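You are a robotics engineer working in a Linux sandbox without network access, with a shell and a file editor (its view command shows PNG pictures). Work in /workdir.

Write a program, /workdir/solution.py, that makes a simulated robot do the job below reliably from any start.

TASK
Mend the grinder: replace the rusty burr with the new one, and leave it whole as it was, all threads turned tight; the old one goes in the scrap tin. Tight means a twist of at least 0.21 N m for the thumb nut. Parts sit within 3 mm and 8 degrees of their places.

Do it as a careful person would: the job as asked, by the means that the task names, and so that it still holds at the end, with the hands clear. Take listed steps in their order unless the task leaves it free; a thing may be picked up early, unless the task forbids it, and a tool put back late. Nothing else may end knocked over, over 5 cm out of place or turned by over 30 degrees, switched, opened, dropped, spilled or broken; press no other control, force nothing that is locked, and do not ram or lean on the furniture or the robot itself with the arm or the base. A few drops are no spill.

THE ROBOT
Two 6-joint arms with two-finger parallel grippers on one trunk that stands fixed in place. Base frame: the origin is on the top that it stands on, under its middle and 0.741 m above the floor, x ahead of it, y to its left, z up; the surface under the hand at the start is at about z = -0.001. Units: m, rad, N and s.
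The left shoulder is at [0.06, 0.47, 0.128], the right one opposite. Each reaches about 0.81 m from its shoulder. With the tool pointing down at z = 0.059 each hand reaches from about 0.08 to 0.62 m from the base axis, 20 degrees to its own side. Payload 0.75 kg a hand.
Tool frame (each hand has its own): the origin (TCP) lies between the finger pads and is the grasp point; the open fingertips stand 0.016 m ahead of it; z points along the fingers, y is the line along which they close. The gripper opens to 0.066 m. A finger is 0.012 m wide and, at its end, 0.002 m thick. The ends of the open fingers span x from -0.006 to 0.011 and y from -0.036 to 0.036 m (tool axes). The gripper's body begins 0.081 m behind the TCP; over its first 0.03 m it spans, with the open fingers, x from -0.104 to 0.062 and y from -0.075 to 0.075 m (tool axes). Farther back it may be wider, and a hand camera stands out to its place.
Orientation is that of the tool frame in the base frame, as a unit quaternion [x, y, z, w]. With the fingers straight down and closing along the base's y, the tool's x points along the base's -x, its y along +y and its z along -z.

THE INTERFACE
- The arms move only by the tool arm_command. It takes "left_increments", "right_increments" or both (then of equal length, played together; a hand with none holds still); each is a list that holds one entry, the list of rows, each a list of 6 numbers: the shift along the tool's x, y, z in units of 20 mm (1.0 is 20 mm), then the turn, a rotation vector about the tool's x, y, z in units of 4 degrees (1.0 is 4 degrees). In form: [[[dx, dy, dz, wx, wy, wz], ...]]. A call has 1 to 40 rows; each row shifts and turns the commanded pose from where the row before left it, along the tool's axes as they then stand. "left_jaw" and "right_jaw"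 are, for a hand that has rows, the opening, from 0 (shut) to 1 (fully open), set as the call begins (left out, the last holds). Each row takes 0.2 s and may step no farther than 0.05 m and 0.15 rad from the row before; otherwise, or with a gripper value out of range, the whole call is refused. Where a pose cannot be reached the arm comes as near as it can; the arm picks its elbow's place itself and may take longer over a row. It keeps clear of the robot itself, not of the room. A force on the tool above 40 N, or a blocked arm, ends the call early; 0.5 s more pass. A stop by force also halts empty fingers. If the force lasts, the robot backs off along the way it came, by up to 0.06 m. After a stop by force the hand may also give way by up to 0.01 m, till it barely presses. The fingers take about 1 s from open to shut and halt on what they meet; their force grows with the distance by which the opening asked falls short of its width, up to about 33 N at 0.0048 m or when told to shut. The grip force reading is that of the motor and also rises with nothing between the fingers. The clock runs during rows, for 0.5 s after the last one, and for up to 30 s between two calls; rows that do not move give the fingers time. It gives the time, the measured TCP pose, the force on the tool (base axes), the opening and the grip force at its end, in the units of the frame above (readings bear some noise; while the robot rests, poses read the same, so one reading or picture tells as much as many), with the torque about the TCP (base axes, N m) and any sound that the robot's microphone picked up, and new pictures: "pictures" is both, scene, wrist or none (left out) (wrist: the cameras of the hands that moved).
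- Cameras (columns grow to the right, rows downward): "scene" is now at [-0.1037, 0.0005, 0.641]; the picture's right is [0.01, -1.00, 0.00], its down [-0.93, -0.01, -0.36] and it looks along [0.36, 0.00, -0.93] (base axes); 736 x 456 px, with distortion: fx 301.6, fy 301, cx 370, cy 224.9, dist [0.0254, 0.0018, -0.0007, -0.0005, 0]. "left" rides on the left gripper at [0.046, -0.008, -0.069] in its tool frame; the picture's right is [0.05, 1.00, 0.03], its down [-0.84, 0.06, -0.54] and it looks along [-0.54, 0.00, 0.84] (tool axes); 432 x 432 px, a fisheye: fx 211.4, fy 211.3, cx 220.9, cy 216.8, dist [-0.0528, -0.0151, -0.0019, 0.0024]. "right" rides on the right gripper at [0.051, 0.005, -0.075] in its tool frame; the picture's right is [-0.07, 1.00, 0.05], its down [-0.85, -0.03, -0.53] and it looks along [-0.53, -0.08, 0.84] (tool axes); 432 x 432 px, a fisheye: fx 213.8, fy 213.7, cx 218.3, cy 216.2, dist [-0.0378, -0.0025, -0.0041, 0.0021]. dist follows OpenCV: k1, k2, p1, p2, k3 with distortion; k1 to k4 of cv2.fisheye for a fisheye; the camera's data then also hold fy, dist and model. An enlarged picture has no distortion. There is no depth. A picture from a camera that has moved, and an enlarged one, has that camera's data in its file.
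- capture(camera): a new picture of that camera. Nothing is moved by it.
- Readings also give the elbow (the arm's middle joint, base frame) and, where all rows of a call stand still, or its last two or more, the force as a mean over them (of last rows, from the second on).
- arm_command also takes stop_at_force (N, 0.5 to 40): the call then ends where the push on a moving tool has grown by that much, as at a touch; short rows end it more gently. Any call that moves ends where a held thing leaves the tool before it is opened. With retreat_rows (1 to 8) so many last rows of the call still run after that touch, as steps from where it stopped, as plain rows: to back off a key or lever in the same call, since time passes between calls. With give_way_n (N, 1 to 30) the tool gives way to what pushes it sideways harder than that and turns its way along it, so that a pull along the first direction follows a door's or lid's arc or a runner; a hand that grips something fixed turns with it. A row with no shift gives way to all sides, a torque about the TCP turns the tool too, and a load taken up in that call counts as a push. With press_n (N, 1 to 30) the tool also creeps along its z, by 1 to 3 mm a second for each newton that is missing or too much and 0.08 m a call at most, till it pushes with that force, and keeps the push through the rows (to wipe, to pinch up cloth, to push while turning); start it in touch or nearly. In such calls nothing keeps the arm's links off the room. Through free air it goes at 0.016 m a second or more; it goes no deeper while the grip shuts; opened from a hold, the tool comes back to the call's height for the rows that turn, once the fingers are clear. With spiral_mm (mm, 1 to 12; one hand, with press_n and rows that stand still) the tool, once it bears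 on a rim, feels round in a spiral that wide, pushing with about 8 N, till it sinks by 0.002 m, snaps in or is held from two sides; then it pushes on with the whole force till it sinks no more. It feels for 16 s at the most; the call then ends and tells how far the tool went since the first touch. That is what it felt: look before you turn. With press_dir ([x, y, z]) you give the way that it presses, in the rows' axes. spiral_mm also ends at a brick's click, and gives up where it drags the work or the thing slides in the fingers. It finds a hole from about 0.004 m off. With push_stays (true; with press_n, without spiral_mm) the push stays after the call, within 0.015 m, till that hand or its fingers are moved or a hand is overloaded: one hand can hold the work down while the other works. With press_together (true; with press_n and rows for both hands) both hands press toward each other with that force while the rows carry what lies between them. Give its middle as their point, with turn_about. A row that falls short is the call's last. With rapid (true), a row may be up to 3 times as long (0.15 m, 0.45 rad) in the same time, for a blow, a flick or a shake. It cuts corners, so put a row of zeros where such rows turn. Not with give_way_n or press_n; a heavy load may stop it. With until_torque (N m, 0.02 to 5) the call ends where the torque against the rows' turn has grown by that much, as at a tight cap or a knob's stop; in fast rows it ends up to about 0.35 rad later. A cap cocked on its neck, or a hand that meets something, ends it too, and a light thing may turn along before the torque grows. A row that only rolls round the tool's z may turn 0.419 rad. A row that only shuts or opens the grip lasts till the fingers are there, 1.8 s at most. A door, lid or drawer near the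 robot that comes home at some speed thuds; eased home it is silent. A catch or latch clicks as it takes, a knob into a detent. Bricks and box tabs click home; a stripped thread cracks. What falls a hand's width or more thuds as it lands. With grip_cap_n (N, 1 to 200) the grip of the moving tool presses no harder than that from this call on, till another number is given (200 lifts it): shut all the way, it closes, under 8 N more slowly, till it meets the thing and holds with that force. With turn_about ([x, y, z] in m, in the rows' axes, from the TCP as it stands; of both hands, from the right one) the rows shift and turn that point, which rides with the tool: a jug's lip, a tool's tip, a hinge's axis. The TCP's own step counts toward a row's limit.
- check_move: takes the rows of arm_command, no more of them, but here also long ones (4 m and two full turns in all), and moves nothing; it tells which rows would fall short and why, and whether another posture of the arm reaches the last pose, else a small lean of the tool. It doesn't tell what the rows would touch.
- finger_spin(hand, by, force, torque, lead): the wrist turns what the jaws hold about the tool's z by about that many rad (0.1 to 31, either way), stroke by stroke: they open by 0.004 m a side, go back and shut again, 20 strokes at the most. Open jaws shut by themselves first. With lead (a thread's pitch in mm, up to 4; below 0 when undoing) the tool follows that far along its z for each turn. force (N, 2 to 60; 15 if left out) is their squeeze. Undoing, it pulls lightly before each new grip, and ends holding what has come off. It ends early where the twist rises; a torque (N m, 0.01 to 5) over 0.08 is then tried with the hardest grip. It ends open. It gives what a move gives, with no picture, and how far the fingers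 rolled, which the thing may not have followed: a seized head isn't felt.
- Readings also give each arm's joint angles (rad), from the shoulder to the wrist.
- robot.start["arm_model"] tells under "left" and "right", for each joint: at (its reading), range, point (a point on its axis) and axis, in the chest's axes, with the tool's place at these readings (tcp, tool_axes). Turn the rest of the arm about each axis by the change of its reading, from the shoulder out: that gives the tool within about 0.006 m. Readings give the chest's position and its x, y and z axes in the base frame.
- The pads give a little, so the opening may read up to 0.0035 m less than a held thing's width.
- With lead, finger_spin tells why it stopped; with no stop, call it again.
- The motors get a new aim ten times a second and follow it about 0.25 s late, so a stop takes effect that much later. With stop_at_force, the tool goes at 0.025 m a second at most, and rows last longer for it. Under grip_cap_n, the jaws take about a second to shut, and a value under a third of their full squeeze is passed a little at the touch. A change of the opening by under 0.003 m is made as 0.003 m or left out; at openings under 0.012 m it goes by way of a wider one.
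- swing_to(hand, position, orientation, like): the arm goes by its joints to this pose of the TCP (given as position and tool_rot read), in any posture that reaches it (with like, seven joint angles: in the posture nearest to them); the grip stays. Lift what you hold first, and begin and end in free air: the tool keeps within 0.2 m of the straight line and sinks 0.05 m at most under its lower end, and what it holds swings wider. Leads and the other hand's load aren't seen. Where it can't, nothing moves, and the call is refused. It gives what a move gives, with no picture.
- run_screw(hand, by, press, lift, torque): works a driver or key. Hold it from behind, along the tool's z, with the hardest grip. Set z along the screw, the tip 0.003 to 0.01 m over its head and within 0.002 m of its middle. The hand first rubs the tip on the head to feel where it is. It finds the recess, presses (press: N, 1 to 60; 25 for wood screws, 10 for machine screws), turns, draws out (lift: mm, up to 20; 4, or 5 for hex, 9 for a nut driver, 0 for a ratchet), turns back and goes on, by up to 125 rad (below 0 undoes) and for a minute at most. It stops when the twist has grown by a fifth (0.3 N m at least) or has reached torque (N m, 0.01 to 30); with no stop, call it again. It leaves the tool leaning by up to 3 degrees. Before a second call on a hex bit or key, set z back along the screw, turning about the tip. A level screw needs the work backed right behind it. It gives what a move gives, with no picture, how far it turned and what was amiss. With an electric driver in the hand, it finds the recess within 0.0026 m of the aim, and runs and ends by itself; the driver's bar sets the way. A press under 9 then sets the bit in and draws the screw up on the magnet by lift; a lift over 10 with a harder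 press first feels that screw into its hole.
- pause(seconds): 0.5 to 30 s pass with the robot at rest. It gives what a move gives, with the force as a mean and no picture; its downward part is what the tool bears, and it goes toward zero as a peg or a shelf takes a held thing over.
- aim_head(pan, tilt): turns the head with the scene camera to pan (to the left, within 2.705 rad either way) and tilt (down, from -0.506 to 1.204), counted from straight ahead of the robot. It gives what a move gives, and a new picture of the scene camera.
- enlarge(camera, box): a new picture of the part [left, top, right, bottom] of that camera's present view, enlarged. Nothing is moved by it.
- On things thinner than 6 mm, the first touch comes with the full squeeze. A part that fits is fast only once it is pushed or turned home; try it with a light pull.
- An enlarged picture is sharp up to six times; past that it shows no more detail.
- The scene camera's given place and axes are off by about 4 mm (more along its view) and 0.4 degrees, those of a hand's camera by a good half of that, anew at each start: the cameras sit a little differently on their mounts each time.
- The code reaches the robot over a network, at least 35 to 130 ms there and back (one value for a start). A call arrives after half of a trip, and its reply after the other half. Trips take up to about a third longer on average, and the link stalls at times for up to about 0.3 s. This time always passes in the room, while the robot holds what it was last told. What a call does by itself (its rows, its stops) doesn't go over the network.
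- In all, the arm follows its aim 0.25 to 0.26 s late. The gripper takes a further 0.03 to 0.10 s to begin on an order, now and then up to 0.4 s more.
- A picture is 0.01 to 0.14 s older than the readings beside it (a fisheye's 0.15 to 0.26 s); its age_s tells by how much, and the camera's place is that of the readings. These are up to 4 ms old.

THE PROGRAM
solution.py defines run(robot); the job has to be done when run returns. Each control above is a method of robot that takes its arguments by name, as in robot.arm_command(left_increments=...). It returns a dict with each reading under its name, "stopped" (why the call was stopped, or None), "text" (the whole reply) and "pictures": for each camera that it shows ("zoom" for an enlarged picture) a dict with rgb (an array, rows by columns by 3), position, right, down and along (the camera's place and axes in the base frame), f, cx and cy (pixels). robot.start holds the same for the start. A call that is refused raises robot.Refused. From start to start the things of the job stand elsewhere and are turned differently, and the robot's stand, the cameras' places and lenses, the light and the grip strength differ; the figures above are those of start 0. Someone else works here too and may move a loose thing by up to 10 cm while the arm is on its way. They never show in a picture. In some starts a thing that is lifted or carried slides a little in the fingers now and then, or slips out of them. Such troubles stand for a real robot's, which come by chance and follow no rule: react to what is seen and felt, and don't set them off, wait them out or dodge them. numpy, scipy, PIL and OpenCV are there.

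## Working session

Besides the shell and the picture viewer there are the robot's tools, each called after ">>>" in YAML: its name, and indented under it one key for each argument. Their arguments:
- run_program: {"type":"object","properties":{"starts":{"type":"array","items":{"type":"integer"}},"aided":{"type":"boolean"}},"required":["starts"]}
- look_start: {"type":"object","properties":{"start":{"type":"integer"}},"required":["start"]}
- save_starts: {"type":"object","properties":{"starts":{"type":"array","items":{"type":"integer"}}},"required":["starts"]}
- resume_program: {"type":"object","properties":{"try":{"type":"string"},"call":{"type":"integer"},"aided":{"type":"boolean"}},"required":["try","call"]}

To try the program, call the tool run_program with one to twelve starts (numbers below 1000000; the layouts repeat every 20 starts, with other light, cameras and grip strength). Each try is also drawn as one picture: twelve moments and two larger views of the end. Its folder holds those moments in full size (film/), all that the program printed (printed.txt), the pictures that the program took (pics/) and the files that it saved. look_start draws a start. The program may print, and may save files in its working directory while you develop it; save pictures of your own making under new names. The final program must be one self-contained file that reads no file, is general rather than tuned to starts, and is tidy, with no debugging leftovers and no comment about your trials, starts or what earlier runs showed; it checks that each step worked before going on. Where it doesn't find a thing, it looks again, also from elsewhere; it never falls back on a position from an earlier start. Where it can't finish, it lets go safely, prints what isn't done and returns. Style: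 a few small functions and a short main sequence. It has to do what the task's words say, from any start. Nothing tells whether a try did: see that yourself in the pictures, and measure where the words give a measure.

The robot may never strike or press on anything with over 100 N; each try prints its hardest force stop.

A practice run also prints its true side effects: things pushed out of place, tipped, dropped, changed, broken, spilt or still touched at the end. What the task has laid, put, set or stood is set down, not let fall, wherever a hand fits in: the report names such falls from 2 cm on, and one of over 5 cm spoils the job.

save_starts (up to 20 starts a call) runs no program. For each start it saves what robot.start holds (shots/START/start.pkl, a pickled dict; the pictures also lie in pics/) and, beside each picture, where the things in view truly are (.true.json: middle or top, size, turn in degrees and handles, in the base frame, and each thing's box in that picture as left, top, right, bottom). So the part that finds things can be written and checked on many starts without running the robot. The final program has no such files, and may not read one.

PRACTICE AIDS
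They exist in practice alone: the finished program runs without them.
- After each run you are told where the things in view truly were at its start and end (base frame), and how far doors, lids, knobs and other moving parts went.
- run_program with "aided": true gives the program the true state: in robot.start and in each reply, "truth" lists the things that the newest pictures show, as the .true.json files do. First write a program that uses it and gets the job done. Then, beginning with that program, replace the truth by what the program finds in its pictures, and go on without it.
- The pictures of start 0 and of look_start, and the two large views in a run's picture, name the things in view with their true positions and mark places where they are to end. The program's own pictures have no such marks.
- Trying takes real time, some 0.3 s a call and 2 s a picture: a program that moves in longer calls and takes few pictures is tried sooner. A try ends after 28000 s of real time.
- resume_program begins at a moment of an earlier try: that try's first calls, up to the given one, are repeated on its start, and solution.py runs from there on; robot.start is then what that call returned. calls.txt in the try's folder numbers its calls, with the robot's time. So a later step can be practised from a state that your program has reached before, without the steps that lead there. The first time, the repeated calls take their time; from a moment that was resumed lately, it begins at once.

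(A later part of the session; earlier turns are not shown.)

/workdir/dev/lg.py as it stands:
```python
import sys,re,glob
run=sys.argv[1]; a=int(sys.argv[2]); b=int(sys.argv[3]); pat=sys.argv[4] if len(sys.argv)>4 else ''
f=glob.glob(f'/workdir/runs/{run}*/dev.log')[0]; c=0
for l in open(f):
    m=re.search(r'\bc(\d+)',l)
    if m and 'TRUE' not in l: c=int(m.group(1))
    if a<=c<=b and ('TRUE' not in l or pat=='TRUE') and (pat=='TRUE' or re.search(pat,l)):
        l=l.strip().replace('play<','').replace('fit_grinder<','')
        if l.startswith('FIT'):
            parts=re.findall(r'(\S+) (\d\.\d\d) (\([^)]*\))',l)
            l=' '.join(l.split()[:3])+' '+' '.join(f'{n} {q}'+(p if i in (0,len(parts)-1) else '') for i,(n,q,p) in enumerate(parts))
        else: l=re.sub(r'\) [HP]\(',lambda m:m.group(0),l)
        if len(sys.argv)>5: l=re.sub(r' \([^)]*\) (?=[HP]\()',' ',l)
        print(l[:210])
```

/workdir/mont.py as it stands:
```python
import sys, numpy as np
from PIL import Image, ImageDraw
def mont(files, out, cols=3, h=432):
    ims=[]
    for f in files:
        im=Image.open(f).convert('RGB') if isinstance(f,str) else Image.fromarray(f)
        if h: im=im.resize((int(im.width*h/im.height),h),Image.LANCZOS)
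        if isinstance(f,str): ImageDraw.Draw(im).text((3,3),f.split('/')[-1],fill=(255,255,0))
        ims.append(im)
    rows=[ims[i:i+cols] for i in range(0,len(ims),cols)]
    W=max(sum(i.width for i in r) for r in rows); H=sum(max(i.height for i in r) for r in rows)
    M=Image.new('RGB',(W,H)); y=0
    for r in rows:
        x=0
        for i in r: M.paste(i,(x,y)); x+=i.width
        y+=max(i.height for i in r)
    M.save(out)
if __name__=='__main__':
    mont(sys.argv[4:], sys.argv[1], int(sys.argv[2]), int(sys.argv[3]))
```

```bash
cd /workdir; python3 dev/lg.py 026_start39 62 80 '' s; echo; python3 dev/lg.py 026_start39 545 592 '' s;
```

```text
c62 t126 r move<go H(1.1,-0.3,190.8|h-6.8 t0.3,0.1) F[-4 -5 -4] M-0.01 w51.9
c63 t127 r rest<look<locate H(1.1,-0.3,190.8|h-6.9 t0.3,0.1) F[-3 -6 -5] M-0.01 w51.9
FIT25 c64 locate<confirm base 0.79(-0.1,0.5,0.0|h-0.0 t0.1,0.1) burr 0.57 hopper 0.94 crank 0.82 nut 0.90(-0.1,-0.2,0.0|h1.1 t-0.2,-0.7)
c65 t128 r move<lower H(-1.4,0.7,190.7|h-6.9 t0.3,0.5) F[3 6 2] M0.06 w51.9
c66 t129 r move<lower H(-1.3,0.6,188.5|h-6.7 t0.3,0.5) F[6 7 3] M-0.01 w51.9
c67 t130 r move<lower H(0.5,-0.2,182.3|h-6.7 t0.0,-0.2) F[ 8 12  4] M0.00 w51.9
c68 t131 r close<grip_nut H(0.6,0.1,182.3|h-6.7 t0.0,-0.2) F[8 9 3] M-0.03 w28.1
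c69 t140 r move<turn_nut P(0.4,0.2,174.2|h127.5 t0.2,-0.9) F[ 2  2 -2] M0.00 w28.1
c70 t140 r move<tug P(1.1,-0.2,176.6|h127.6 t0.2,-0.9) F[-2 -5 -4] M-0.03 w28.1
c71 t141 r move<lift P(2.8,-2.1,183.4|h127.8 t0.0,-0.4) F[-5 -6 -6] M-0.02 w28.1
c72 t142 r move<lift P(0.6,-1.0,196.3|h127.7 t0.6,-1.4) F[ -8 -11  -6] M0.03 w28.1
c73 t143 r move<lift P(0.3,-0.5,198.0|h127.8 t0.3,-1.0) F[ -8 -12  -7] M0.01 w28.1
c74 t147 r move<go P(87.5,-161.5,195.0|h-5.0 t0.4,-1.0) F[4 8 2] M-0.01 w28.1
TROUBLE c75 the thumb nut slipped out of the fingers
c75 t150 r move<go H(87.4,-163.2,109.9|h175.0 t-0.4,-2.3) F[ 0  0 -1] M-0.04 w0.0 stopped in row 11 (right hand): the held thing left the tool; the comm thud
c76 t153 r move<go H(87.1,-163.2,227.7|h174.9 t-0.3,-1.2) F[ 0  1 -5] M-0.01 w0.0
c77 t157 r move<go H(428.6,-45.7,317.7|h95.2 t2.0,0.1) F[-4  0 -7] M-0.04 w0.0
FIT26 c79 sight<find<lay_aside nut 0.67(0.8,1.4,0.2|h-21.6 t-0.0,0.7)
FIT27 c79 sight<find<lay_aside nut 0.67(1.3,1.0,0.2|h0.7 t0.5,0.5)
FIT28 c80 sight<find<lay_aside nut 0.72(0.8,-1.5,0.2|h6.8 t-0.4,-0.5)
FIT29 c80 sight<find<lay_aside nut 0.69(0.3,-1.4,0.2|h2.9 t0.1,-1.1)

c545 t657 r move<go P(-20.3,-18.0,193.2|h89.8 t-0.1,-0.1) F[3 5 3] M0.01 w29.6
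c546 t658 r rest<look<see_held P(-20.4,-18.0,193.1|h89.8 t-0.1,-0.1) F[2 4 4] M-0.07 w29.6
FIT195 c547 see_held<line_up<put_on nut 0.54(-0.2,0.1,-0.2|h3.6 t0.3,-0.3)
FIT196 c547 see_held<line_up<put_on nut 0.51(4.5,3.1,-4.2|h-2.3 t1.9,-5.6)
c548 t659 r move<go P(-19.1,-18.3,219.2|h89.8 t-0.1,-0.1) F[ -7 -11  -7] M-0.01 w29.6
c549 t664 r move<go P(427.2,-46.1,305.3|h50.2 t-7.7,9.2) F[ 1  0 -5] M-0.05 w29.6
c551 t668 r move<go P(189.7,-44.1,201.0|h94.6 t-0.6,-0.8) F[-2 -3 -2] M0.00 w28.1
c552 t671 r move<go P(181.6,-43.5,93.4|h95.3 t0.4,-0.5) F[0 0 3] M0.04 w28.1
c553 t672 r rest<look<see_held P(181.9,-43.9,92.6|h95.5 t0.5,-0.4) F[0 1 3] M0.01 w28.1
FIT197 c554 see_held<set_down<put_away nut 0.57(-0.5,0.2,-1.1|h-3.1 t1.3,-0.4)
FIT198 c554 see_held<set_down<put_away nut 0.62(-0.6,0.1,-0.9|h-3.8 t1.3,-0.7)
c555 t674 r move<go P(177.6,-38.7,35.3|h94.9 t-0.2,0.0) F[-1  2  2] M0.02 w28.1
c556 t675 r move<lower P(177.4,-38.5,30.5|h95.1 t-0.2,-0.0) F[1 1 2] M0.03 w28.1
c557 t676 r move<lower P(177.6,-38.3,26.9|h95.1 t-0.2,-0.0) F[0 1 3] M0.00 w28.1
c558 t676 r move<lower P(177.9,-38.2,23.7|h95.1 t-0.2,-0.0) F[0 1 2] M0.01 w28.1
c559 t677 r move<lower P(177.4,-38.1,21.0|h95.1 t-0.2,-0.0) F[1 2 4] M0.00 w28.1
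c560 t678 r move<lower P(177.8,-38.6,18.8|h95.2 t-0.0,0.1) F[0 2 3] M0.04 w28.1
c561 t679 r move<lower P(177.9,-37.9,16.8|h95.2 t-0.0,0.1) F[1 1 3] M0.08 w28.1
c562 t680 r move<lower P(178.3,-38.0,15.2|h95.2 t-0.1,0.2) F[2 0 2] M0.04 w28.1
c563 t680 r move<lower P(178.1,-38.5,13.0|h94.9 t-0.0,0.5) F[0 0 3] M0.05 w28.1
c564 t681 r move<lower P(177.3,-38.1,11.1|h94.7 t0.2,0.3) F[0 1 3] M-0.02 w28.1
c565 t682 r move<lower P(176.9,-39.2,9.4|h95.4 t0.3,0.5) F[1 1 2] M0.05 w28.1
c566 t683 r move<lower P(178.1,-38.2,7.3|h94.9 t0.1,0.4) F[1 1 3] M-0.09 w28.1
c567 t683 r move<lower P(177.9,-38.2,4.7|h95.2 t0.2,0.2) F[0 1 3] M-0.03 w28.1
c568 t684 r move<lower P(177.4,-38.0,2.9|h95.2 t0.2,0.2) F[1 0 3] M0.02 w28.1
c569 t685 r move<lower P(177.5,-38.5,0.6|h95.0 t0.3,0.4) F[0 2 3] M0.10 w28.1
c570 t686 r move<lower P(177.5,-38.5,-0.6|h94.8 t0.1,0.2) F[ 0 -1  5] M-0.05 w28.1
c571 t686 r move<lower P(176.9,-38.0,-0.7|h94.8 t0.2,0.1) F[-1 -2 10] M-0.03 w28.1
c572 t687 r move<lower P(177.0,-37.9,-1.0|h95.2 t0.1,0.0) F[-2 -3 14] M0.02 w28.1
c573 t689 r open<set_down H(176.5,-37.5,10.6|h144.3 t-0.3,-9.4) F[ 0 -2 -1] M-0.08 w51.0
c574 t690 r move<lift H(181.0,-40.6,12.1|h144.8 t-0.4,-8.1) F[ 3  4 -4] M0.05 w51.0
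c575 t691 r move<lift H(182.7,-42.3,31.2|h144.5 t-0.4,-8.7) F[ 0  0 -6] M0.04 w51.0
c576 t692 r move<lift H(181.0,-41.0,45.9|h144.1 t-0.4,-9.4) F[ 0  0 -6] M0.04 w51.0
c577 t693 r move<lift H(182.5,-42.3,58.3|h144.3 t0.0,-9.7) F[ 0  1 -6] M0.05 w51.0
c578 t694 r move<lift H(185.2,-43.0,69.0|h144.0 t-0.3,-9.7) F[ 2  0 -5] M-0.07 w51.0
c579 t695 r rest<look<sight H(185.1,-42.9,69.3|h144.0 t-0.3,-9.7) F[ 1  2 -6] M-0.04 w51.0
FIT199 c580 sight<look_again<set_down nut 0.61(-1.4,-0.9,1.2|h3.1 t0.9,-1.0)
c581 t698 r move<go H(184.6,-43.6,233.6|h144.1 t-0.5,-9.6) F[ 1  0 -4] M-0.01 w51.0
c582 t701 r move<go H(425.1,-46.2,321.8|h95.2 t1.1,-0.4) F[-4  0 -6] M-0.02 w51.0
TROUBLE c582 the thumb nut sits askew in the fingers
FIT200 c583 sight<find<mount nut 0.61(-0.7,0.6,0.1|h-2.6 t0.2,-0.2)
c584 t703 r open<pick_up H(425.2,-46.2,321.9|h95.2 t1.1,-0.4) F[-4  1 -6] M-0.04 w51.0
c585 t706 r move<go H(204.3,-58.3,218.8|h140.4 t-0.2,-21.9) F[0 1 4] M0.01 w51.0
c586 t709 r move<go H(200.9,-60.4,90.8|h140.9 t0.3,-21.9) F[ 0 -1  4] M-0.05 w51.0
c587 t710 r rest<look<sight H(201.0,-60.4,90.4|h140.9 t0.3,-21.9) F[0 0 4] M-0.02 w51.0
FIT201 c588 sight<look_again<pick_up nut 0.60(1.2,1.0,-2.0|h1.1 t-0.1,0.5)
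FIT202 c588 sight<look_again<pick_up nut 0.59(1.5,0.3,-2.0|h-0.2 t-0.4,0.4)
TROUBLE c588 the thumb nut is not where it should be
c589 t713 r move<go H(202.2,-60.3,224.9|h140.8 t-0.0,-20.7) F[ 2  0 -5] M-0.02 w51.0
c590 t714 r move<go H(200.7,-61.0,234.6|h141.1 t0.1,-21.5) F[ 2  0 -4] M0.04 w51.0
c591 t717 r move<go H(425.7,-45.7,319.7|h95.2 t1.4,-0.3) F[-4  0 -5] M-0.04 w51.0
```

```bash
cd /workdir; python3 dev/lg.py 026_start38 353 420 '' s | grep -v "sight<find<lay_aside nut 0\.[0-4]"; sed -n '340,343p' runs/026_start38/calls.txt | cut -c1-600
```

```text
FIT85 c356 sight<find<lay_aside nut 0.78(-0.2,-0.6,0.1|h-14.9 t-0.9,0.0)
FIT86 c356 sight<find<lay_aside nut 0.76(-0.4,-0.4,0.0|h7.4 t-0.6,0.7)
FIT87 c357 sight<find<lay_aside nut 0.75(0.7,5.9,1.1|h-15.7 t-0.0,-0.3)
FIT88 c357 sight<find<lay_aside nut 0.74(3.1,5.2,1.1|h5.8 t-0.3,-0.5)
c359 t443 r open<face_grinder H(432.8,-116.1,313.8|h86.2 t0.5,0.1) F[-1  0 -5] M-0.01 w51.5
c360 t447 r move<go H(53.9,-37.7,224.3|h142.3 t-1.1,-15.9) F[-5 -7 -3] M-0.04 w51.5
c361 t448 r move<go H(46.9,-36.8,230.1|h142.7 t-0.3,-17.4) F[-4 -8 -2] M-0.01 w51.5
c362 t449 r rest<look<locate H(46.1,-36.4,230.8|h142.7 t-0.2,-17.4) F[-5 -7 -4] M0.01 w51.5
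FIT89 c363 locate<face_grinder base 0.84(1.0,-2.3,1.1|h-0.3 t-0.6,-0.1) burr 0.77 hopper 0.91 crank 0.79 nut 0.90(0.6,-0.2,1.4|h-1.5 t-0.9,-1.2)
c364 t451 r move<go H(-2.2,-1.0,205.2|h142.6 t0.3,-13.4) F[ -7 -10  -5] M0.02 w51.5
c365 t452 r rest<look<locate H(-3.1,-0.6,205.4|h142.5 t0.3,-13.2) F[ -7 -10  -6] M0.01 w51.5
FIT90 c366 locate<confirm base 0.93(0.7,0.6,-0.7|h-0.2 t0.1,-0.2) burr 0.57 hopper 0.97 crank 0.70 nut 0.87(0.1,0.3,-0.6|h0.7 t0.0,-0.4)
c367 t454 r move<lower H(-1.6,0.3,199.1|h143.2 t0.3,-12.8) F[2 5 3] M-0.02 w51.5
c368 t454 r move<lower H(-0.2,-0.5,196.0|h143.2 t0.2,-12.5) F[3 5 4] M0.01 w51.5
c369 t455 r move<lower H(-0.1,-0.1,191.4|h143.2 t0.2,-12.3) F[4 5 4] M0.01 w51.5
c370 t456 r move<lower H(0.3,0.5,187.8|h143.2 t0.0,-12.3) F[4 7 3] M0.00 w51.5
c371 t457 r move<lower H(0.1,0.6,186.6|h143.2 t-0.0,-12.4) F[4 6 3] M0.00 w51.5
c372 t458 r move<lift H(1.7,-0.3,191.1|h143.2 t-0.1,-12.0) F[-4 -4 -5] M0.00 w51.5
c373 t459 r move<lift H(0.0,1.1,210.5|h143.2 t-0.0,-12.7) F[ -7 -11  -6] M0.01 w51.5
c374 t461 r move<go H(-0.1,1.5,201.2|h75.0 t-0.1,-12.0) F[ -7 -13  -6] M0.08 w51.5
c375 t462 r rest<look<locate H(-0.1,1.5,201.6|h75.1 t-0.1,-12.2) F[ -7 -13  -6] M0.09 w51.5
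FIT91 c376 locate<confirm base 0.87(-1.3,1.8,-0.9|h0.6 t0.6,0.3) burr 0.65 hopper 0.98 crank 0.73 nut 0.90(-0.5,-0.0,-1.0|h0.5 t0.2,0.6)
c377 t463 r move<lower H(-1.3,1.1,186.1|h74.6 t-1.1,-11.5) F[ 9 17  5] M-0.05 w51.5
c378 t464 r move<settle H(0.4,-0.2,183.8|h74.8 t-0.2,-12.0) F[ 8 15  4] M-0.04 w51.5
c379 t465 r close<grip_nut H(-0.3,-1.1,183.8|h74.9 t-0.1,-12.1) F[ 8 15  2] M-0.02 w28.0
c380 t469 r move<turn_nut P(1.8,-1.3,181.7|h119.5 t0.3,-0.8) F[ -9 -10  -6] M-0.05 w28.0
c381 t470 r move<lift P(1.6,-1.1,189.5|h119.9 t0.3,-0.8) F[ -9 -11  -6] M-0.01 w28.0
c382 t471 r move<lift P(2.0,-1.4,199.5|h119.5 t0.3,-0.8) F[ -9 -11  -7] M0.00 w28.0
c383 t474 r move<go P(87.0,-172.6,196.6|h66.2 t-0.7,0.1) F[3 8 2] M-0.02 w28.0
c384 t477 r move<go P(89.6,-171.6,95.8|h66.4 t1.4,-0.4) F[-1  1  4] M-0.04 w28.0
c385 t478 r rest<look<see_held P(89.4,-171.9,95.3|h66.4 t1.4,-0.4) F[1 1 4] M-0.04 w28.0
FIT92 c386 see_held<set_down<lay_aside nut 0.76(-0.0,1.4,-0.4|h-0.3 t-3.3,-0.1)
c387 t480 r move<go P(77.8,-167.4,34.4|h66.4 t-0.2,0.1) F[0 2 2] M0.06 w28.0
c388 t481 r move<lower P(78.3,-167.5,30.4|h66.6 t-0.1,0.0) F[-1  1  3] M0.04 w28.0
c389 t481 r move<lower P(79.0,-166.9,26.3|h66.0 t0.1,0.1) F[-2  0  2] M0.06 w28.0
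c390 t482 r move<lower P(77.8,-167.4,23.5|h66.3 t0.2,0.1) F[-1  1  2] M0.05 w28.0
c391 t483 r move<lower P(77.7,-168.1,20.9|h66.4 t0.2,0.4) F[1 3 4] M0.06 w28.0
c392 t484 r move<lower P(78.8,-166.8,18.3|h65.8 t0.1,-0.1) F[ 0 -2  1] M-0.03 w28.0
c393 t484 r move<lower P(78.4,-168.2,16.9|h66.8 t0.1,-0.0) F[0 0 2] M0.06 w28.0
c394 t485 r move<lower P(77.8,-168.1,15.1|h66.7 t0.4,0.2) F[0 2 4] M0.06 w28.0
c395 t486 r move<lower P(78.5,-166.9,12.8|h66.0 t0.4,-0.1) F[1 1 3] M-0.03 w28.0
c396 t487 r move<lower P(78.2,-166.6,10.8|h66.0 t0.2,-0.2) F[0 2 3] M0.01 w28.0
c397 t487 r move<lower P(78.5,-167.8,9.0|h66.6 t0.1,-0.0) F[1 1 3] M0.06 w28.0
c398 t488 r move<lower P(78.1,-167.7,7.2|h66.3 t0.1,0.0) F[0 0 2] M0.01 w28.0
c399 t489 r move<lower P(77.8,-167.9,5.5|h66.3 t0.0,0.1) F[0 0 3] M-0.04 w28.0
c400 t490 r move<lower P(78.3,-167.9,3.4|h66.3 t0.0,0.1) F[0 1 2] M-0.06 w28.0
c401 t490 r move<lower P(78.0,-167.9,1.4|h66.2 t0.1,0.0) F[1 1 4] M-0.08 w28.0
c402 t491 r move<lower P(77.4,-167.0,1.4|h66.3 t0.4,-0.2) F[ 0  0 12] M-0.02 w28.0
c403 t492 r open<set_down H(80.4,-168.7,11.7|h156.8 t-0.5,-16.1) F[-2  2  5] M0.05 w52.0
c404 t493 r move<lift H(84.8,-170.0,15.9|h156.8 t-0.4,-15.4) F[ 3  7 -4] M0.08 w52.0
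c405 t494 r move<lift H(90.1,-172.0,32.2|h156.7 t-0.5,-15.3) F[ 1  2 -6] M-0.01 w52.0
c406 t495 r move<lift H(91.1,-172.2,44.3|h156.7 t-0.7,-15.9) F[ 0  0 -6] M-0.01 w52.0
c407 t496 r move<lift H(91.9,-174.3,58.5|h156.9 t-0.7,-16.1) F[ 0  1 -6] M0.07 w52.0
c408 t497 r move<lift H(95.5,-177.0,69.5|h156.9 t-0.2,-16.1) F[ 0  1 -6] M0.01 w52.0
c409 t498 r rest<look<sight H(95.5,-177.0,69.6|h157.0 t-0.1,-16.1) F[ 0  0 -6] M0.02 w52.0
FIT93 c410 sight<look_again<set_down nut 0.77(-1.2,-0.2,-1.0|h-0.6 t-1.8,1.0)
c411 t501 r move<go H(95.8,-177.2,226.5|h156.6 t-0.2,-16.2) F[ 0  0 -5] M-0.04 w52.0
c412 t506 r move<go H(435.5,-115.2,310.5|h86.7 t1.9,0.3) F[-3  0 -7] M-0.08 w52.0
c414 t506 r open<face_grinder H(435.4,-115.1,311.0|h86.7 t1.9,0.3) F[-3  2 -7] M-0.08 w52.0
c415 t511 r move<go H(50.6,-33.5,228.0|h142.2 t-0.9,-16.0) F[-5 -7 -4] M-0.02 w52.0
c416 t512 r rest<look<locate H(50.3,-33.3,228.2|h142.2 t-0.9,-16.1) F[-5 -8 -4] M-0.06 w52.0
FIT94 c417 locate<face_grinder base 0.87(0.5,-2.3,0.9|h-0.3 t-0.6,-0.0) burr 0.72 hopper 0.93 crank 0.80(0.5,-0.7,0.1|h-0.0 t0.1,0.5)
c418 t514 r move<go H(-0.7,-3.2,203.1|h160.7 t-0.1,-19.8) F[-6 -8 -2] M0.02 w52.0
c419 t515 r rest<look<locate H(-1.6,-3.0,203.5|h160.8 t0.2,-20.2) F[-6 -8 -2] M0.04 w52.0
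FIT95 c420 locate<confirm base 0.93(1.7,-0.1,-0.6|h-0.6 t-0.2,-0.4) burr 0.90 hopper 0.76 crank 0.87(0.8,0.4,-0.7|h-0.9 t-0.8,0.5)
340 425.3 s arm_command
341 428.4 s arm_command
342 429.8 s arm_command
343 434.8 s arm_command
```

```bash
cd /workdir; python3 dev/lg.py 026_start38 20 282 'turn_nut|tug|close' s; cat dev/ov.py
```

```text
c34 t59 r close<grip_nut H(0.2,-0.3,176.4|h112.5 t-0.1,-12.1) F[5 9 2] M0.01 w28.0
c35 t62 r move<turn_nut P(0.7,1.3,165.4|h73.6 t0.7,-0.0) F[-5 -4 -7] M-0.08 w28.0
c46 t75 r close<grip_nut H(0.1,0.9,175.3|h75.0 t-1.1,-12.1) F[1 2 0] M0.01 w28.0
c47 t79 r move<turn_nut P(1.0,1.4,166.5|h-150.6 t-0.3,0.0) F[-5 -6 -5] M-0.09 w28.0
c64 t97 r close<grip_nut H(0.3,0.8,175.5|h75.5 t-0.6,-12.3) F[-1  0  1] M0.04 w28.0
c65 t101 r move<turn_nut P(1.2,1.2,167.1|h-16.0 t0.7,0.3) F[-7 -7 -7] M-0.10 w28.0
c78 t115 r close<grip_nut H(-0.2,-0.3,176.0|h75.3 t-0.3,-12.3) F[2 2 1] M-0.04 w28.0
c79 t119 r move<turn_nut P(0.8,1.0,168.0|h118.4 t0.3,-0.1) F[-8 -8 -9] M-0.12 w28.0
c92 t133 r close<grip_nut H(-0.3,-0.7,177.4|h74.2 t-0.9,-11.9) F[4 6 4] M-0.09 w28.0
c93 t137 r move<turn_nut P(0.7,0.9,168.1|h-106.5 t-0.5,-0.1) F[-6 -7  1] M-0.14 w28.0
c107 t153 r close<grip_nut H(-0.0,-0.2,177.5|h74.1 t-1.0,-12.0) F[ -5 -11  -8] M0.05 w28.0
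c108 t156 r move<turn_nut P(0.8,1.0,168.6|h28.9 t-0.2,0.1) F[-5 -7 -5] M-0.13 w28.0
c124 t173 r close<grip_nut H(-0.4,-0.7,176.4|h74.7 t-0.6,-11.7) F[4 8 1] M0.08 w28.0
c125 t177 r move<turn_nut P(1.0,1.3,169.0|h164.4 t-0.2,-0.7) F[-5 -5 -7] M-0.14 w28.0
c139 t192 r close<grip_nut H(0.0,0.1,179.3|h75.0 t0.2,-12.1) F[ 9 18  3] M-0.13 w28.0
c140 t196 r move<turn_nut P(0.7,0.8,169.4|h-61.4 t-0.0,0.5) F[ -6  -4 -10] M-0.14 w28.0
c155 t212 r close<grip_nut H(-0.3,-0.1,177.4|h75.0 t-0.4,-11.8) F[ 5 10  1] M-0.03 w28.0
c156 t216 r move<turn_nut P(0.6,1.2,169.9|h73.6 t0.6,-0.2) F[-6 -8 -6] M-0.08 w28.0
c171 t232 r close<grip_nut H(0.2,0.2,180.6|h74.1 t0.3,-12.3) F[4 7 0] M0.10 w28.0
c172 t236 r move<turn_nut P(1.3,1.2,170.4|h-151.4 t-0.3,-0.3) F[-5 -3 -8] M-0.12 w28.0
c184 t249 r close<grip_nut H(-0.4,-0.2,180.6|h74.7 t-1.0,-11.6) F[ 6 11  4] M-0.05 w28.0
c185 t253 r move<turn_nut P(0.0,0.9,170.5|h-16.6 t-0.0,0.3) F[-4 -5 -2] M-0.15 w28.0
c186 t254 r move<tug P(-0.1,0.9,170.5|h-16.0 t-0.0,0.3) F[-4 -5 -6] M-0.11 w28.0
c187 t254 r move<tug P(-0.0,0.9,170.5|h-15.8 t-0.1,0.0) F[-4 -6 -8] M-0.09 w28.0
c188 t255 r move<tug P(0.1,0.8,170.6|h-15.7 t-0.1,-0.2) F[ -5  -6 -11] M-0.05 w28.0
c189 t256 r move<tug P(0.1,0.8,170.7|h-15.5 t-0.2,-0.6) F[ -6  -7 -14] M-0.10 w28.0
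c206 t274 r close<grip_nut H(-0.5,-0.7,181.5|h75.4 t-0.5,-12.0) F[2 2 1] M-0.01 w28.0
c207 t278 r move<turn_nut P(0.9,1.5,171.4|h119.3 t-0.2,-0.3) F[-8 -7 -9] M-0.10 w28.0
c208 t279 r move<tug P(0.8,1.5,171.4|h119.4 t-0.4,-0.2) F[ -8  -7 -11] M-0.10 w28.0
c209 t279 r move<tug P(0.9,1.4,171.5|h119.5 t-0.5,0.1) F[ -7  -8 -14] M-0.10 w28.0
c210 t280 r move<tug P(1.0,1.5,171.6|h119.7 t-0.6,0.3) F[ -8  -8 -15] M-0.10 w28.0
c224 t295 r close<grip_nut H(-0.2,-0.8,179.4|h75.2 t-1.1,-12.2) F[-1 -2  0] M0.04 w28.0
c225 t299 r move<turn_nut P(0.7,1.1,171.6|h-106.0 t-0.2,0.5) F[-5 -5  1] M-0.11 w28.0
c226 t300 r move<tug P(0.7,1.0,171.6|h-105.5 t-0.0,0.3) F[-6 -7 -2] M-0.09 w28.0
c227 t300 r move<tug P(0.8,1.0,171.7|h-105.3 t0.1,0.3) F[-7 -8 -4] M-0.11 w28.0
c228 t301 r move<tug P(0.8,1.0,171.7|h-105.2 t0.4,0.2) F[-6 -8 -6] M-0.06 w28.0
c229 t302 r move<tug P(0.8,0.9,171.8|h-105.1 t0.6,0.2) F[-6 -7 -9] M-0.08 w28.0
c230 t303 r move<tug P(0.9,0.9,171.9|h-105.1 t0.9,-0.0) F[ -6  -8 -13] M-0.04 w28.0
c231 t304 r move<tug P(1.0,0.9,172.0|h-105.2 t1.2,-0.1) F[ -7  -8 -15] M-0.03 w28.0
c242 t316 r close<grip_nut H(0.2,0.1,181.8|h75.8 t0.2,-12.3) F[ 1  0 -1] M0.06 w28.0
c243 t320 r move<turn_nut P(1.0,0.9,172.1|h28.9 t0.2,0.1) F[-6 -7 -9] M-0.13 w28.0
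c244 t321 r move<tug P(1.1,0.9,172.2|h29.0 t0.2,-0.1) F[ -7  -7 -11] M-0.08 w28.0
c245 t322 r move<tug P(1.1,0.9,172.3|h29.2 t0.1,-0.1) F[ -7  -8 -12] M-0.10 w28.0
c246 t323 r move<tug P(1.1,0.9,172.4|h29.4 t-0.4,-0.3) F[ -7  -8 -15] M-0.10 w28.0
c258 t336 r close<grip_nut H(-0.2,-1.2,181.6|h75.0 t-1.1,-11.7) F[ 0 -2  0] M-0.02 w28.0
c259 t340 r move<turn_nut P(1.2,1.3,172.8|h163.9 t-0.4,0.3) F[-7 -9 -5] M-0.14 w28.0
c260 t341 r move<tug P(1.2,1.3,172.9|h164.6 t-0.3,0.4) F[ -8 -10  -6] M-0.10 w28.0
c261 t342 r move<tug P(1.3,1.3,172.9|h164.7 t-0.3,0.6) F[ -9 -10  -8] M-0.15 w28.0
c262 t342 r move<tug P(1.3,1.2,173.0|h164.8 t-0.1,0.9) F[ -9 -11 -12] M-0.10 w28.0
c263 t343 r move<tug P(1.4,1.2,173.0|h164.8 t-0.0,1.2) F[ -9 -11 -13] M-0.06 w28.0
c264 t344 r move<tug P(1.3,1.1,173.1|h164.8 t0.2,1.4) F[-10 -11 -15] M-0.12 w28.0
c278 t359 r close<grip_nut H(0.0,-0.6,183.4|h75.3 t0.4,-12.2) F[1 0 1] M0.09 w28.0
c279 t363 r move<turn_nut P(1.0,1.2,173.2|h-60.9 t0.3,0.3) F[-6 -7 -9] M-0.07 w28.0
c280 t364 r move<tug P(1.0,1.2,173.2|h-60.5 t0.4,0.1) F[ -8  -8 -13] M-0.10 w28.0
c281 t364 r move<tug P(1.1,1.1,173.2|h-60.3 t0.4,-0.1) F[ -7  -7 -14] M-0.09 w28.0
"""ov.py RUN fitnumbers... : overlays"""
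from dv import *
import os
SH=dict(base=BASE,hopper=HOPPER,crank=CRANK,nut=NUT,burr=BURR,tin=TIN)
_c={}
def fits(run):
    if run not in _c: _c[run]={f['n']:f for f in pickle.load(open(f'/workdir/runs/{run}/fits.pkl','rb'))}
    return _c[run]
def picmap(run):
    k=run+'p'
    if k not in _c:
        calls=[int(l.split()[0].strip(':.')) for l in open(f'/workdir/runs/{run}/calls.txt') if l.split() and l.split()[0].strip(':.').isdigit() and any(w in l for w in ('enlarge','capture','aim_head'))]
        files=sorted((f for f in glob.glob(f'/workdir/runs/{run}/pics/*.png') if not os.path.basename(f).startswith('000')),key=lambda f:int(os.path.basename(f).split('_')[0]))
        _c[k]=dict(zip(calls[::-1],files[::-1]))
    return _c[k]
def getview(run,n):
    f=fits(run)[n]
    v=View(load(picmap(run)[f['call']]),f['camera'],[(SH[s] if isinstance(s,str) else fingers(s-0.0002),T) for s,T in f['blinds']])
    return v,f
if __name__=='__main__':
    ims=[]
    for a in sys.argv[1:]:
        if '_' in a: run=a; continue
        v,f=getview(run,int(a)); ims.append(draw(v,[SH[s] for s in f['names']],f['poses']))
    mont(ims,'/workdir/dev/v1.png',3 if len(ims)!=4 else 2,520 if len(ims)!=4 else 700)
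```

```bash
cd /workdir/dev; OMP_NUM_THREADS=1 python3 ov.py 026_start39 195 197 199 200 201 25; python3 lg.py 026_start39 590 760 'FIT|TROUBLE' s | grep -v "sight<find.* 0\.[0-4]"
```

```text
FIT203 c593 sight<find<mount nut 0.70(0.3,1.2,0.1|h-2.4 t0.2,0.3)
FIT204 c593 sight<find<mount nut 0.71(0.8,1.0,0.0|h19.9 t0.4,0.1)
FIT205 c594 sight<find<mount nut 0.62(0.3,-1.2,0.1|h-0.1 t-0.2,-0.4)
FIT206 c594 sight<find<mount nut 0.63(-0.2,-1.1,0.2|h4.2 t-0.1,-0.2)
FIT227 c610 sight<look_again<pick_up nut 0.63(3.9,-3.7,-2.7|h-0.1 t1.0,0.2)
FIT228 c610 sight<look_again<pick_up nut 0.64(0.3,-3.9,-7.5|h1.6 t0.8,0.6)
FIT229 c617 sight<look_again<pick_up nut 0.67(0.7,0.2,-1.4|h-1.6 t0.4,-0.8)
FIT230 c638 see_held<set_down<stand_ready nut 0.67(0.9,-1.0,1.4|h2.0 t0.6,-0.0)
FIT231 c663 sight<look_again<set_down nut 0.64(-2.5,-2.6,5.3|h0.3 t-1.2,-0.7)
FIT232 c666 sight<find<stand_ready nut 0.82(0.1,0.5,-4.7|h-2.8 t1.7,-0.0)
FIT233 c673 sight<look_again<pick_up nut 0.76(1.9,-8.0,-0.9|h1.3 t0.1,0.6)
FIT234 c673 sight<look_again<pick_up nut 0.71(-1.9,-6.5,-1.2|h-11.9 t-0.5,1.5)
FIT235 c677 sight<look_again<pick_up nut 0.68(-0.4,1.1,-0.3|h0.4 t0.4,0.2)
TROUBLE c688 the thumb nut slipped out of the fingers
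FIT236 c692 sight<find<mount nut 0.50(-4.7,1.6,0.3|h1.9 t-0.3,-1.2)
FIT252 c700 sight<find<mount nut 0.57(-7.6,0.7,-8.9|h-0.5 t-0.3,19.4)
FIT270 c718 sight<find<mount nut 0.78(6.8,-3.6,0.5|h1.1 t-0.2,-30.5)
FIT271 c718 sight<find<mount nut 0.66(5.7,-4.2,-0.3|h-4.5 t-9.5,-26.2)
FIT284 c738 sight<look_again<pick_up nut 0.73(-4.2,0.8,-2.7|h-1.9 t0.1,-0.5)
FIT285 c738 sight<look_again<pick_up nut 0.72(-4.4,0.7,-2.3|h1.3 t-0.4,-1.1)
FIT286 c742 sight<look_again<pick_up nut 0.68(0.1,1.0,-0.1|h0.6 t0.3,-0.0)
```

View /workdir/dev/v1.png

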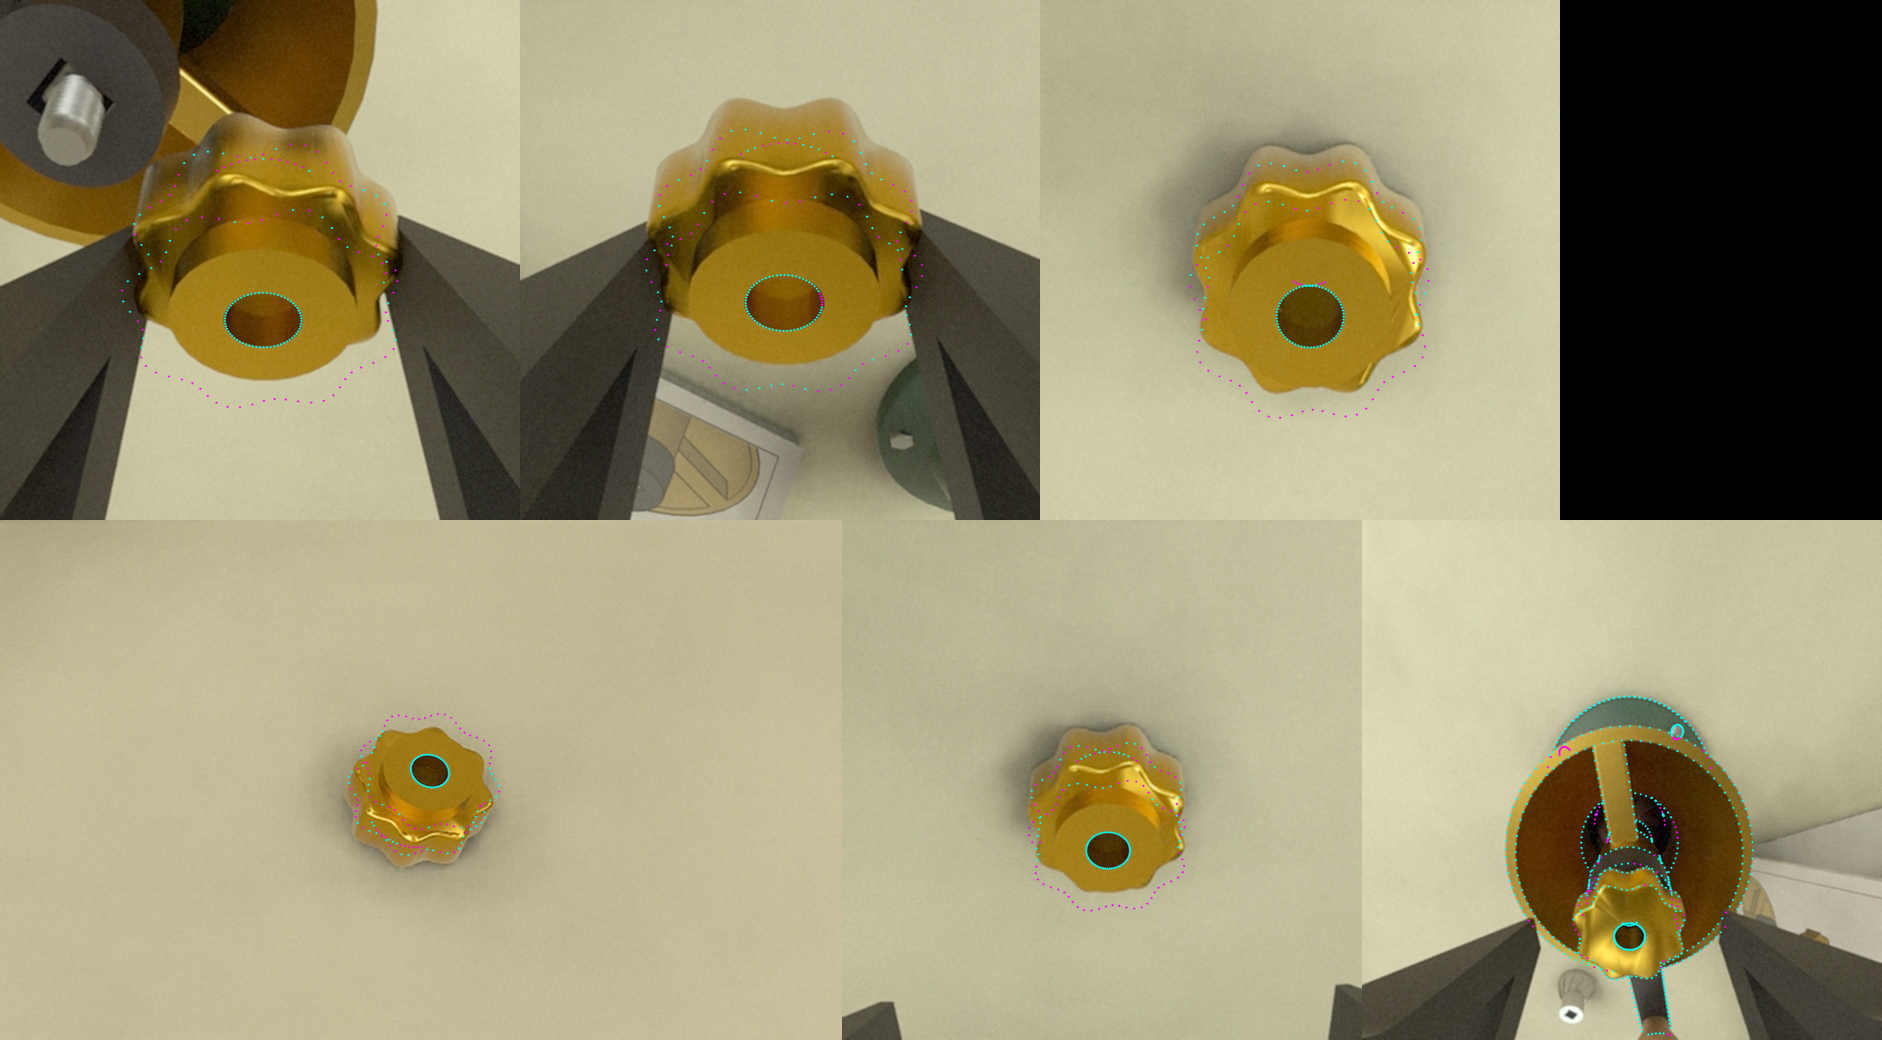

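```bash
cd /workdir/dev; cat dv.py; cat ed.py; OMP_NUM_THREADS=1 python3 ov.py 026_start39 26 28 204 228 229 230
```

```text
import json, sys, glob, pickle, time
sys.path.insert(0,'/workdir'); sys.path.insert(0,'/workdir/dev')
for _f in ('p1','p2','p3','p4'):
    try: exec(open(f'/workdir/dev/{_f}.py').read())
    except FileNotFoundError: pass
from PIL import Image
from mont import mont
np.set_printoptions(precision=4, suppress=True, linewidth=160)
def load(path):
    path=path.replace('.png','')
    d=json.load(open(path+'.json')); d['rgb']=np.array(Image.open(path+'.png').convert('RGB')); return d
def pic(run,n,start='*'):
    return load(glob.glob(f'/workdir/runs/{run:03d}_start{start}/pics/{n:03d}_*.png')[0])
def draw(view, shapes, poses, k=2, gamma=0.7):
    im=cv2.resize(np.uint8(255*(view.rgb/255.)**gamma),None,fx=k,fy=k,interpolation=cv2.INTER_CUBIC)
    px,nr,_=joint_terms(view,outlines(view,shapes,poses),poses)
    if len(px):
        off,w=view.edge_offsets(px,nr,2)
        for p,o,ww in zip(px,off,w):
            q=(p+0.5)*k-0.5
            cv2.circle(im,(int(round(q[0]*16)),int(round(q[1]*16))),20,(0,255,255) if abs(o)<1.5 and ww>0.2 else (255,0,255),-1,cv2.LINE_AA,4)
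    return im
def fmt(T):
    v=unstep(T); return f'{np.round(v[:3]*1000,1)}mm{np.round(np.degrees(v[3:]),1)}'
def start(n): return pickle.load(open(f'/workdir/shots/{n}/start.pkl','rb'))
def truth(n):
    T={}
    for c in ('right','left','scene'):
        for t in json.load(open(f'/workdir/shots/{n}/pics/000_{c}.true.json'))['things']:
            if 'centre' in t: T[t['name']]=t
            elif t['name'] not in T: T[t['name']]=dict(t,centre=t['top'])
    return T
def reading(r,side): return pose(r[side+'_position'],Rotation.from_quat(r[side+'_tool_rot']).as_rotvec())
def sub(f,*pairs):
    p=f'/workdir/dev/{f}.py'; s=open(p).read()
    for a,b in zip(pairs[::2],pairs[1::2]):
        assert s.count(a)==1,(f,s.count(a),a); s=s.replace(a,b)
    open(p,'w').write(s)
def between(f,a,b,new):
    p=f'/workdir/dev/{f}.py'; s=open(p).read(); assert s.count(a)==1,(a,s.count(a)); i=s.index(a); j=s.index(b,i+1) if b else len(s)
    open(p,'w').write(s[:i]+new+s[j:])
```

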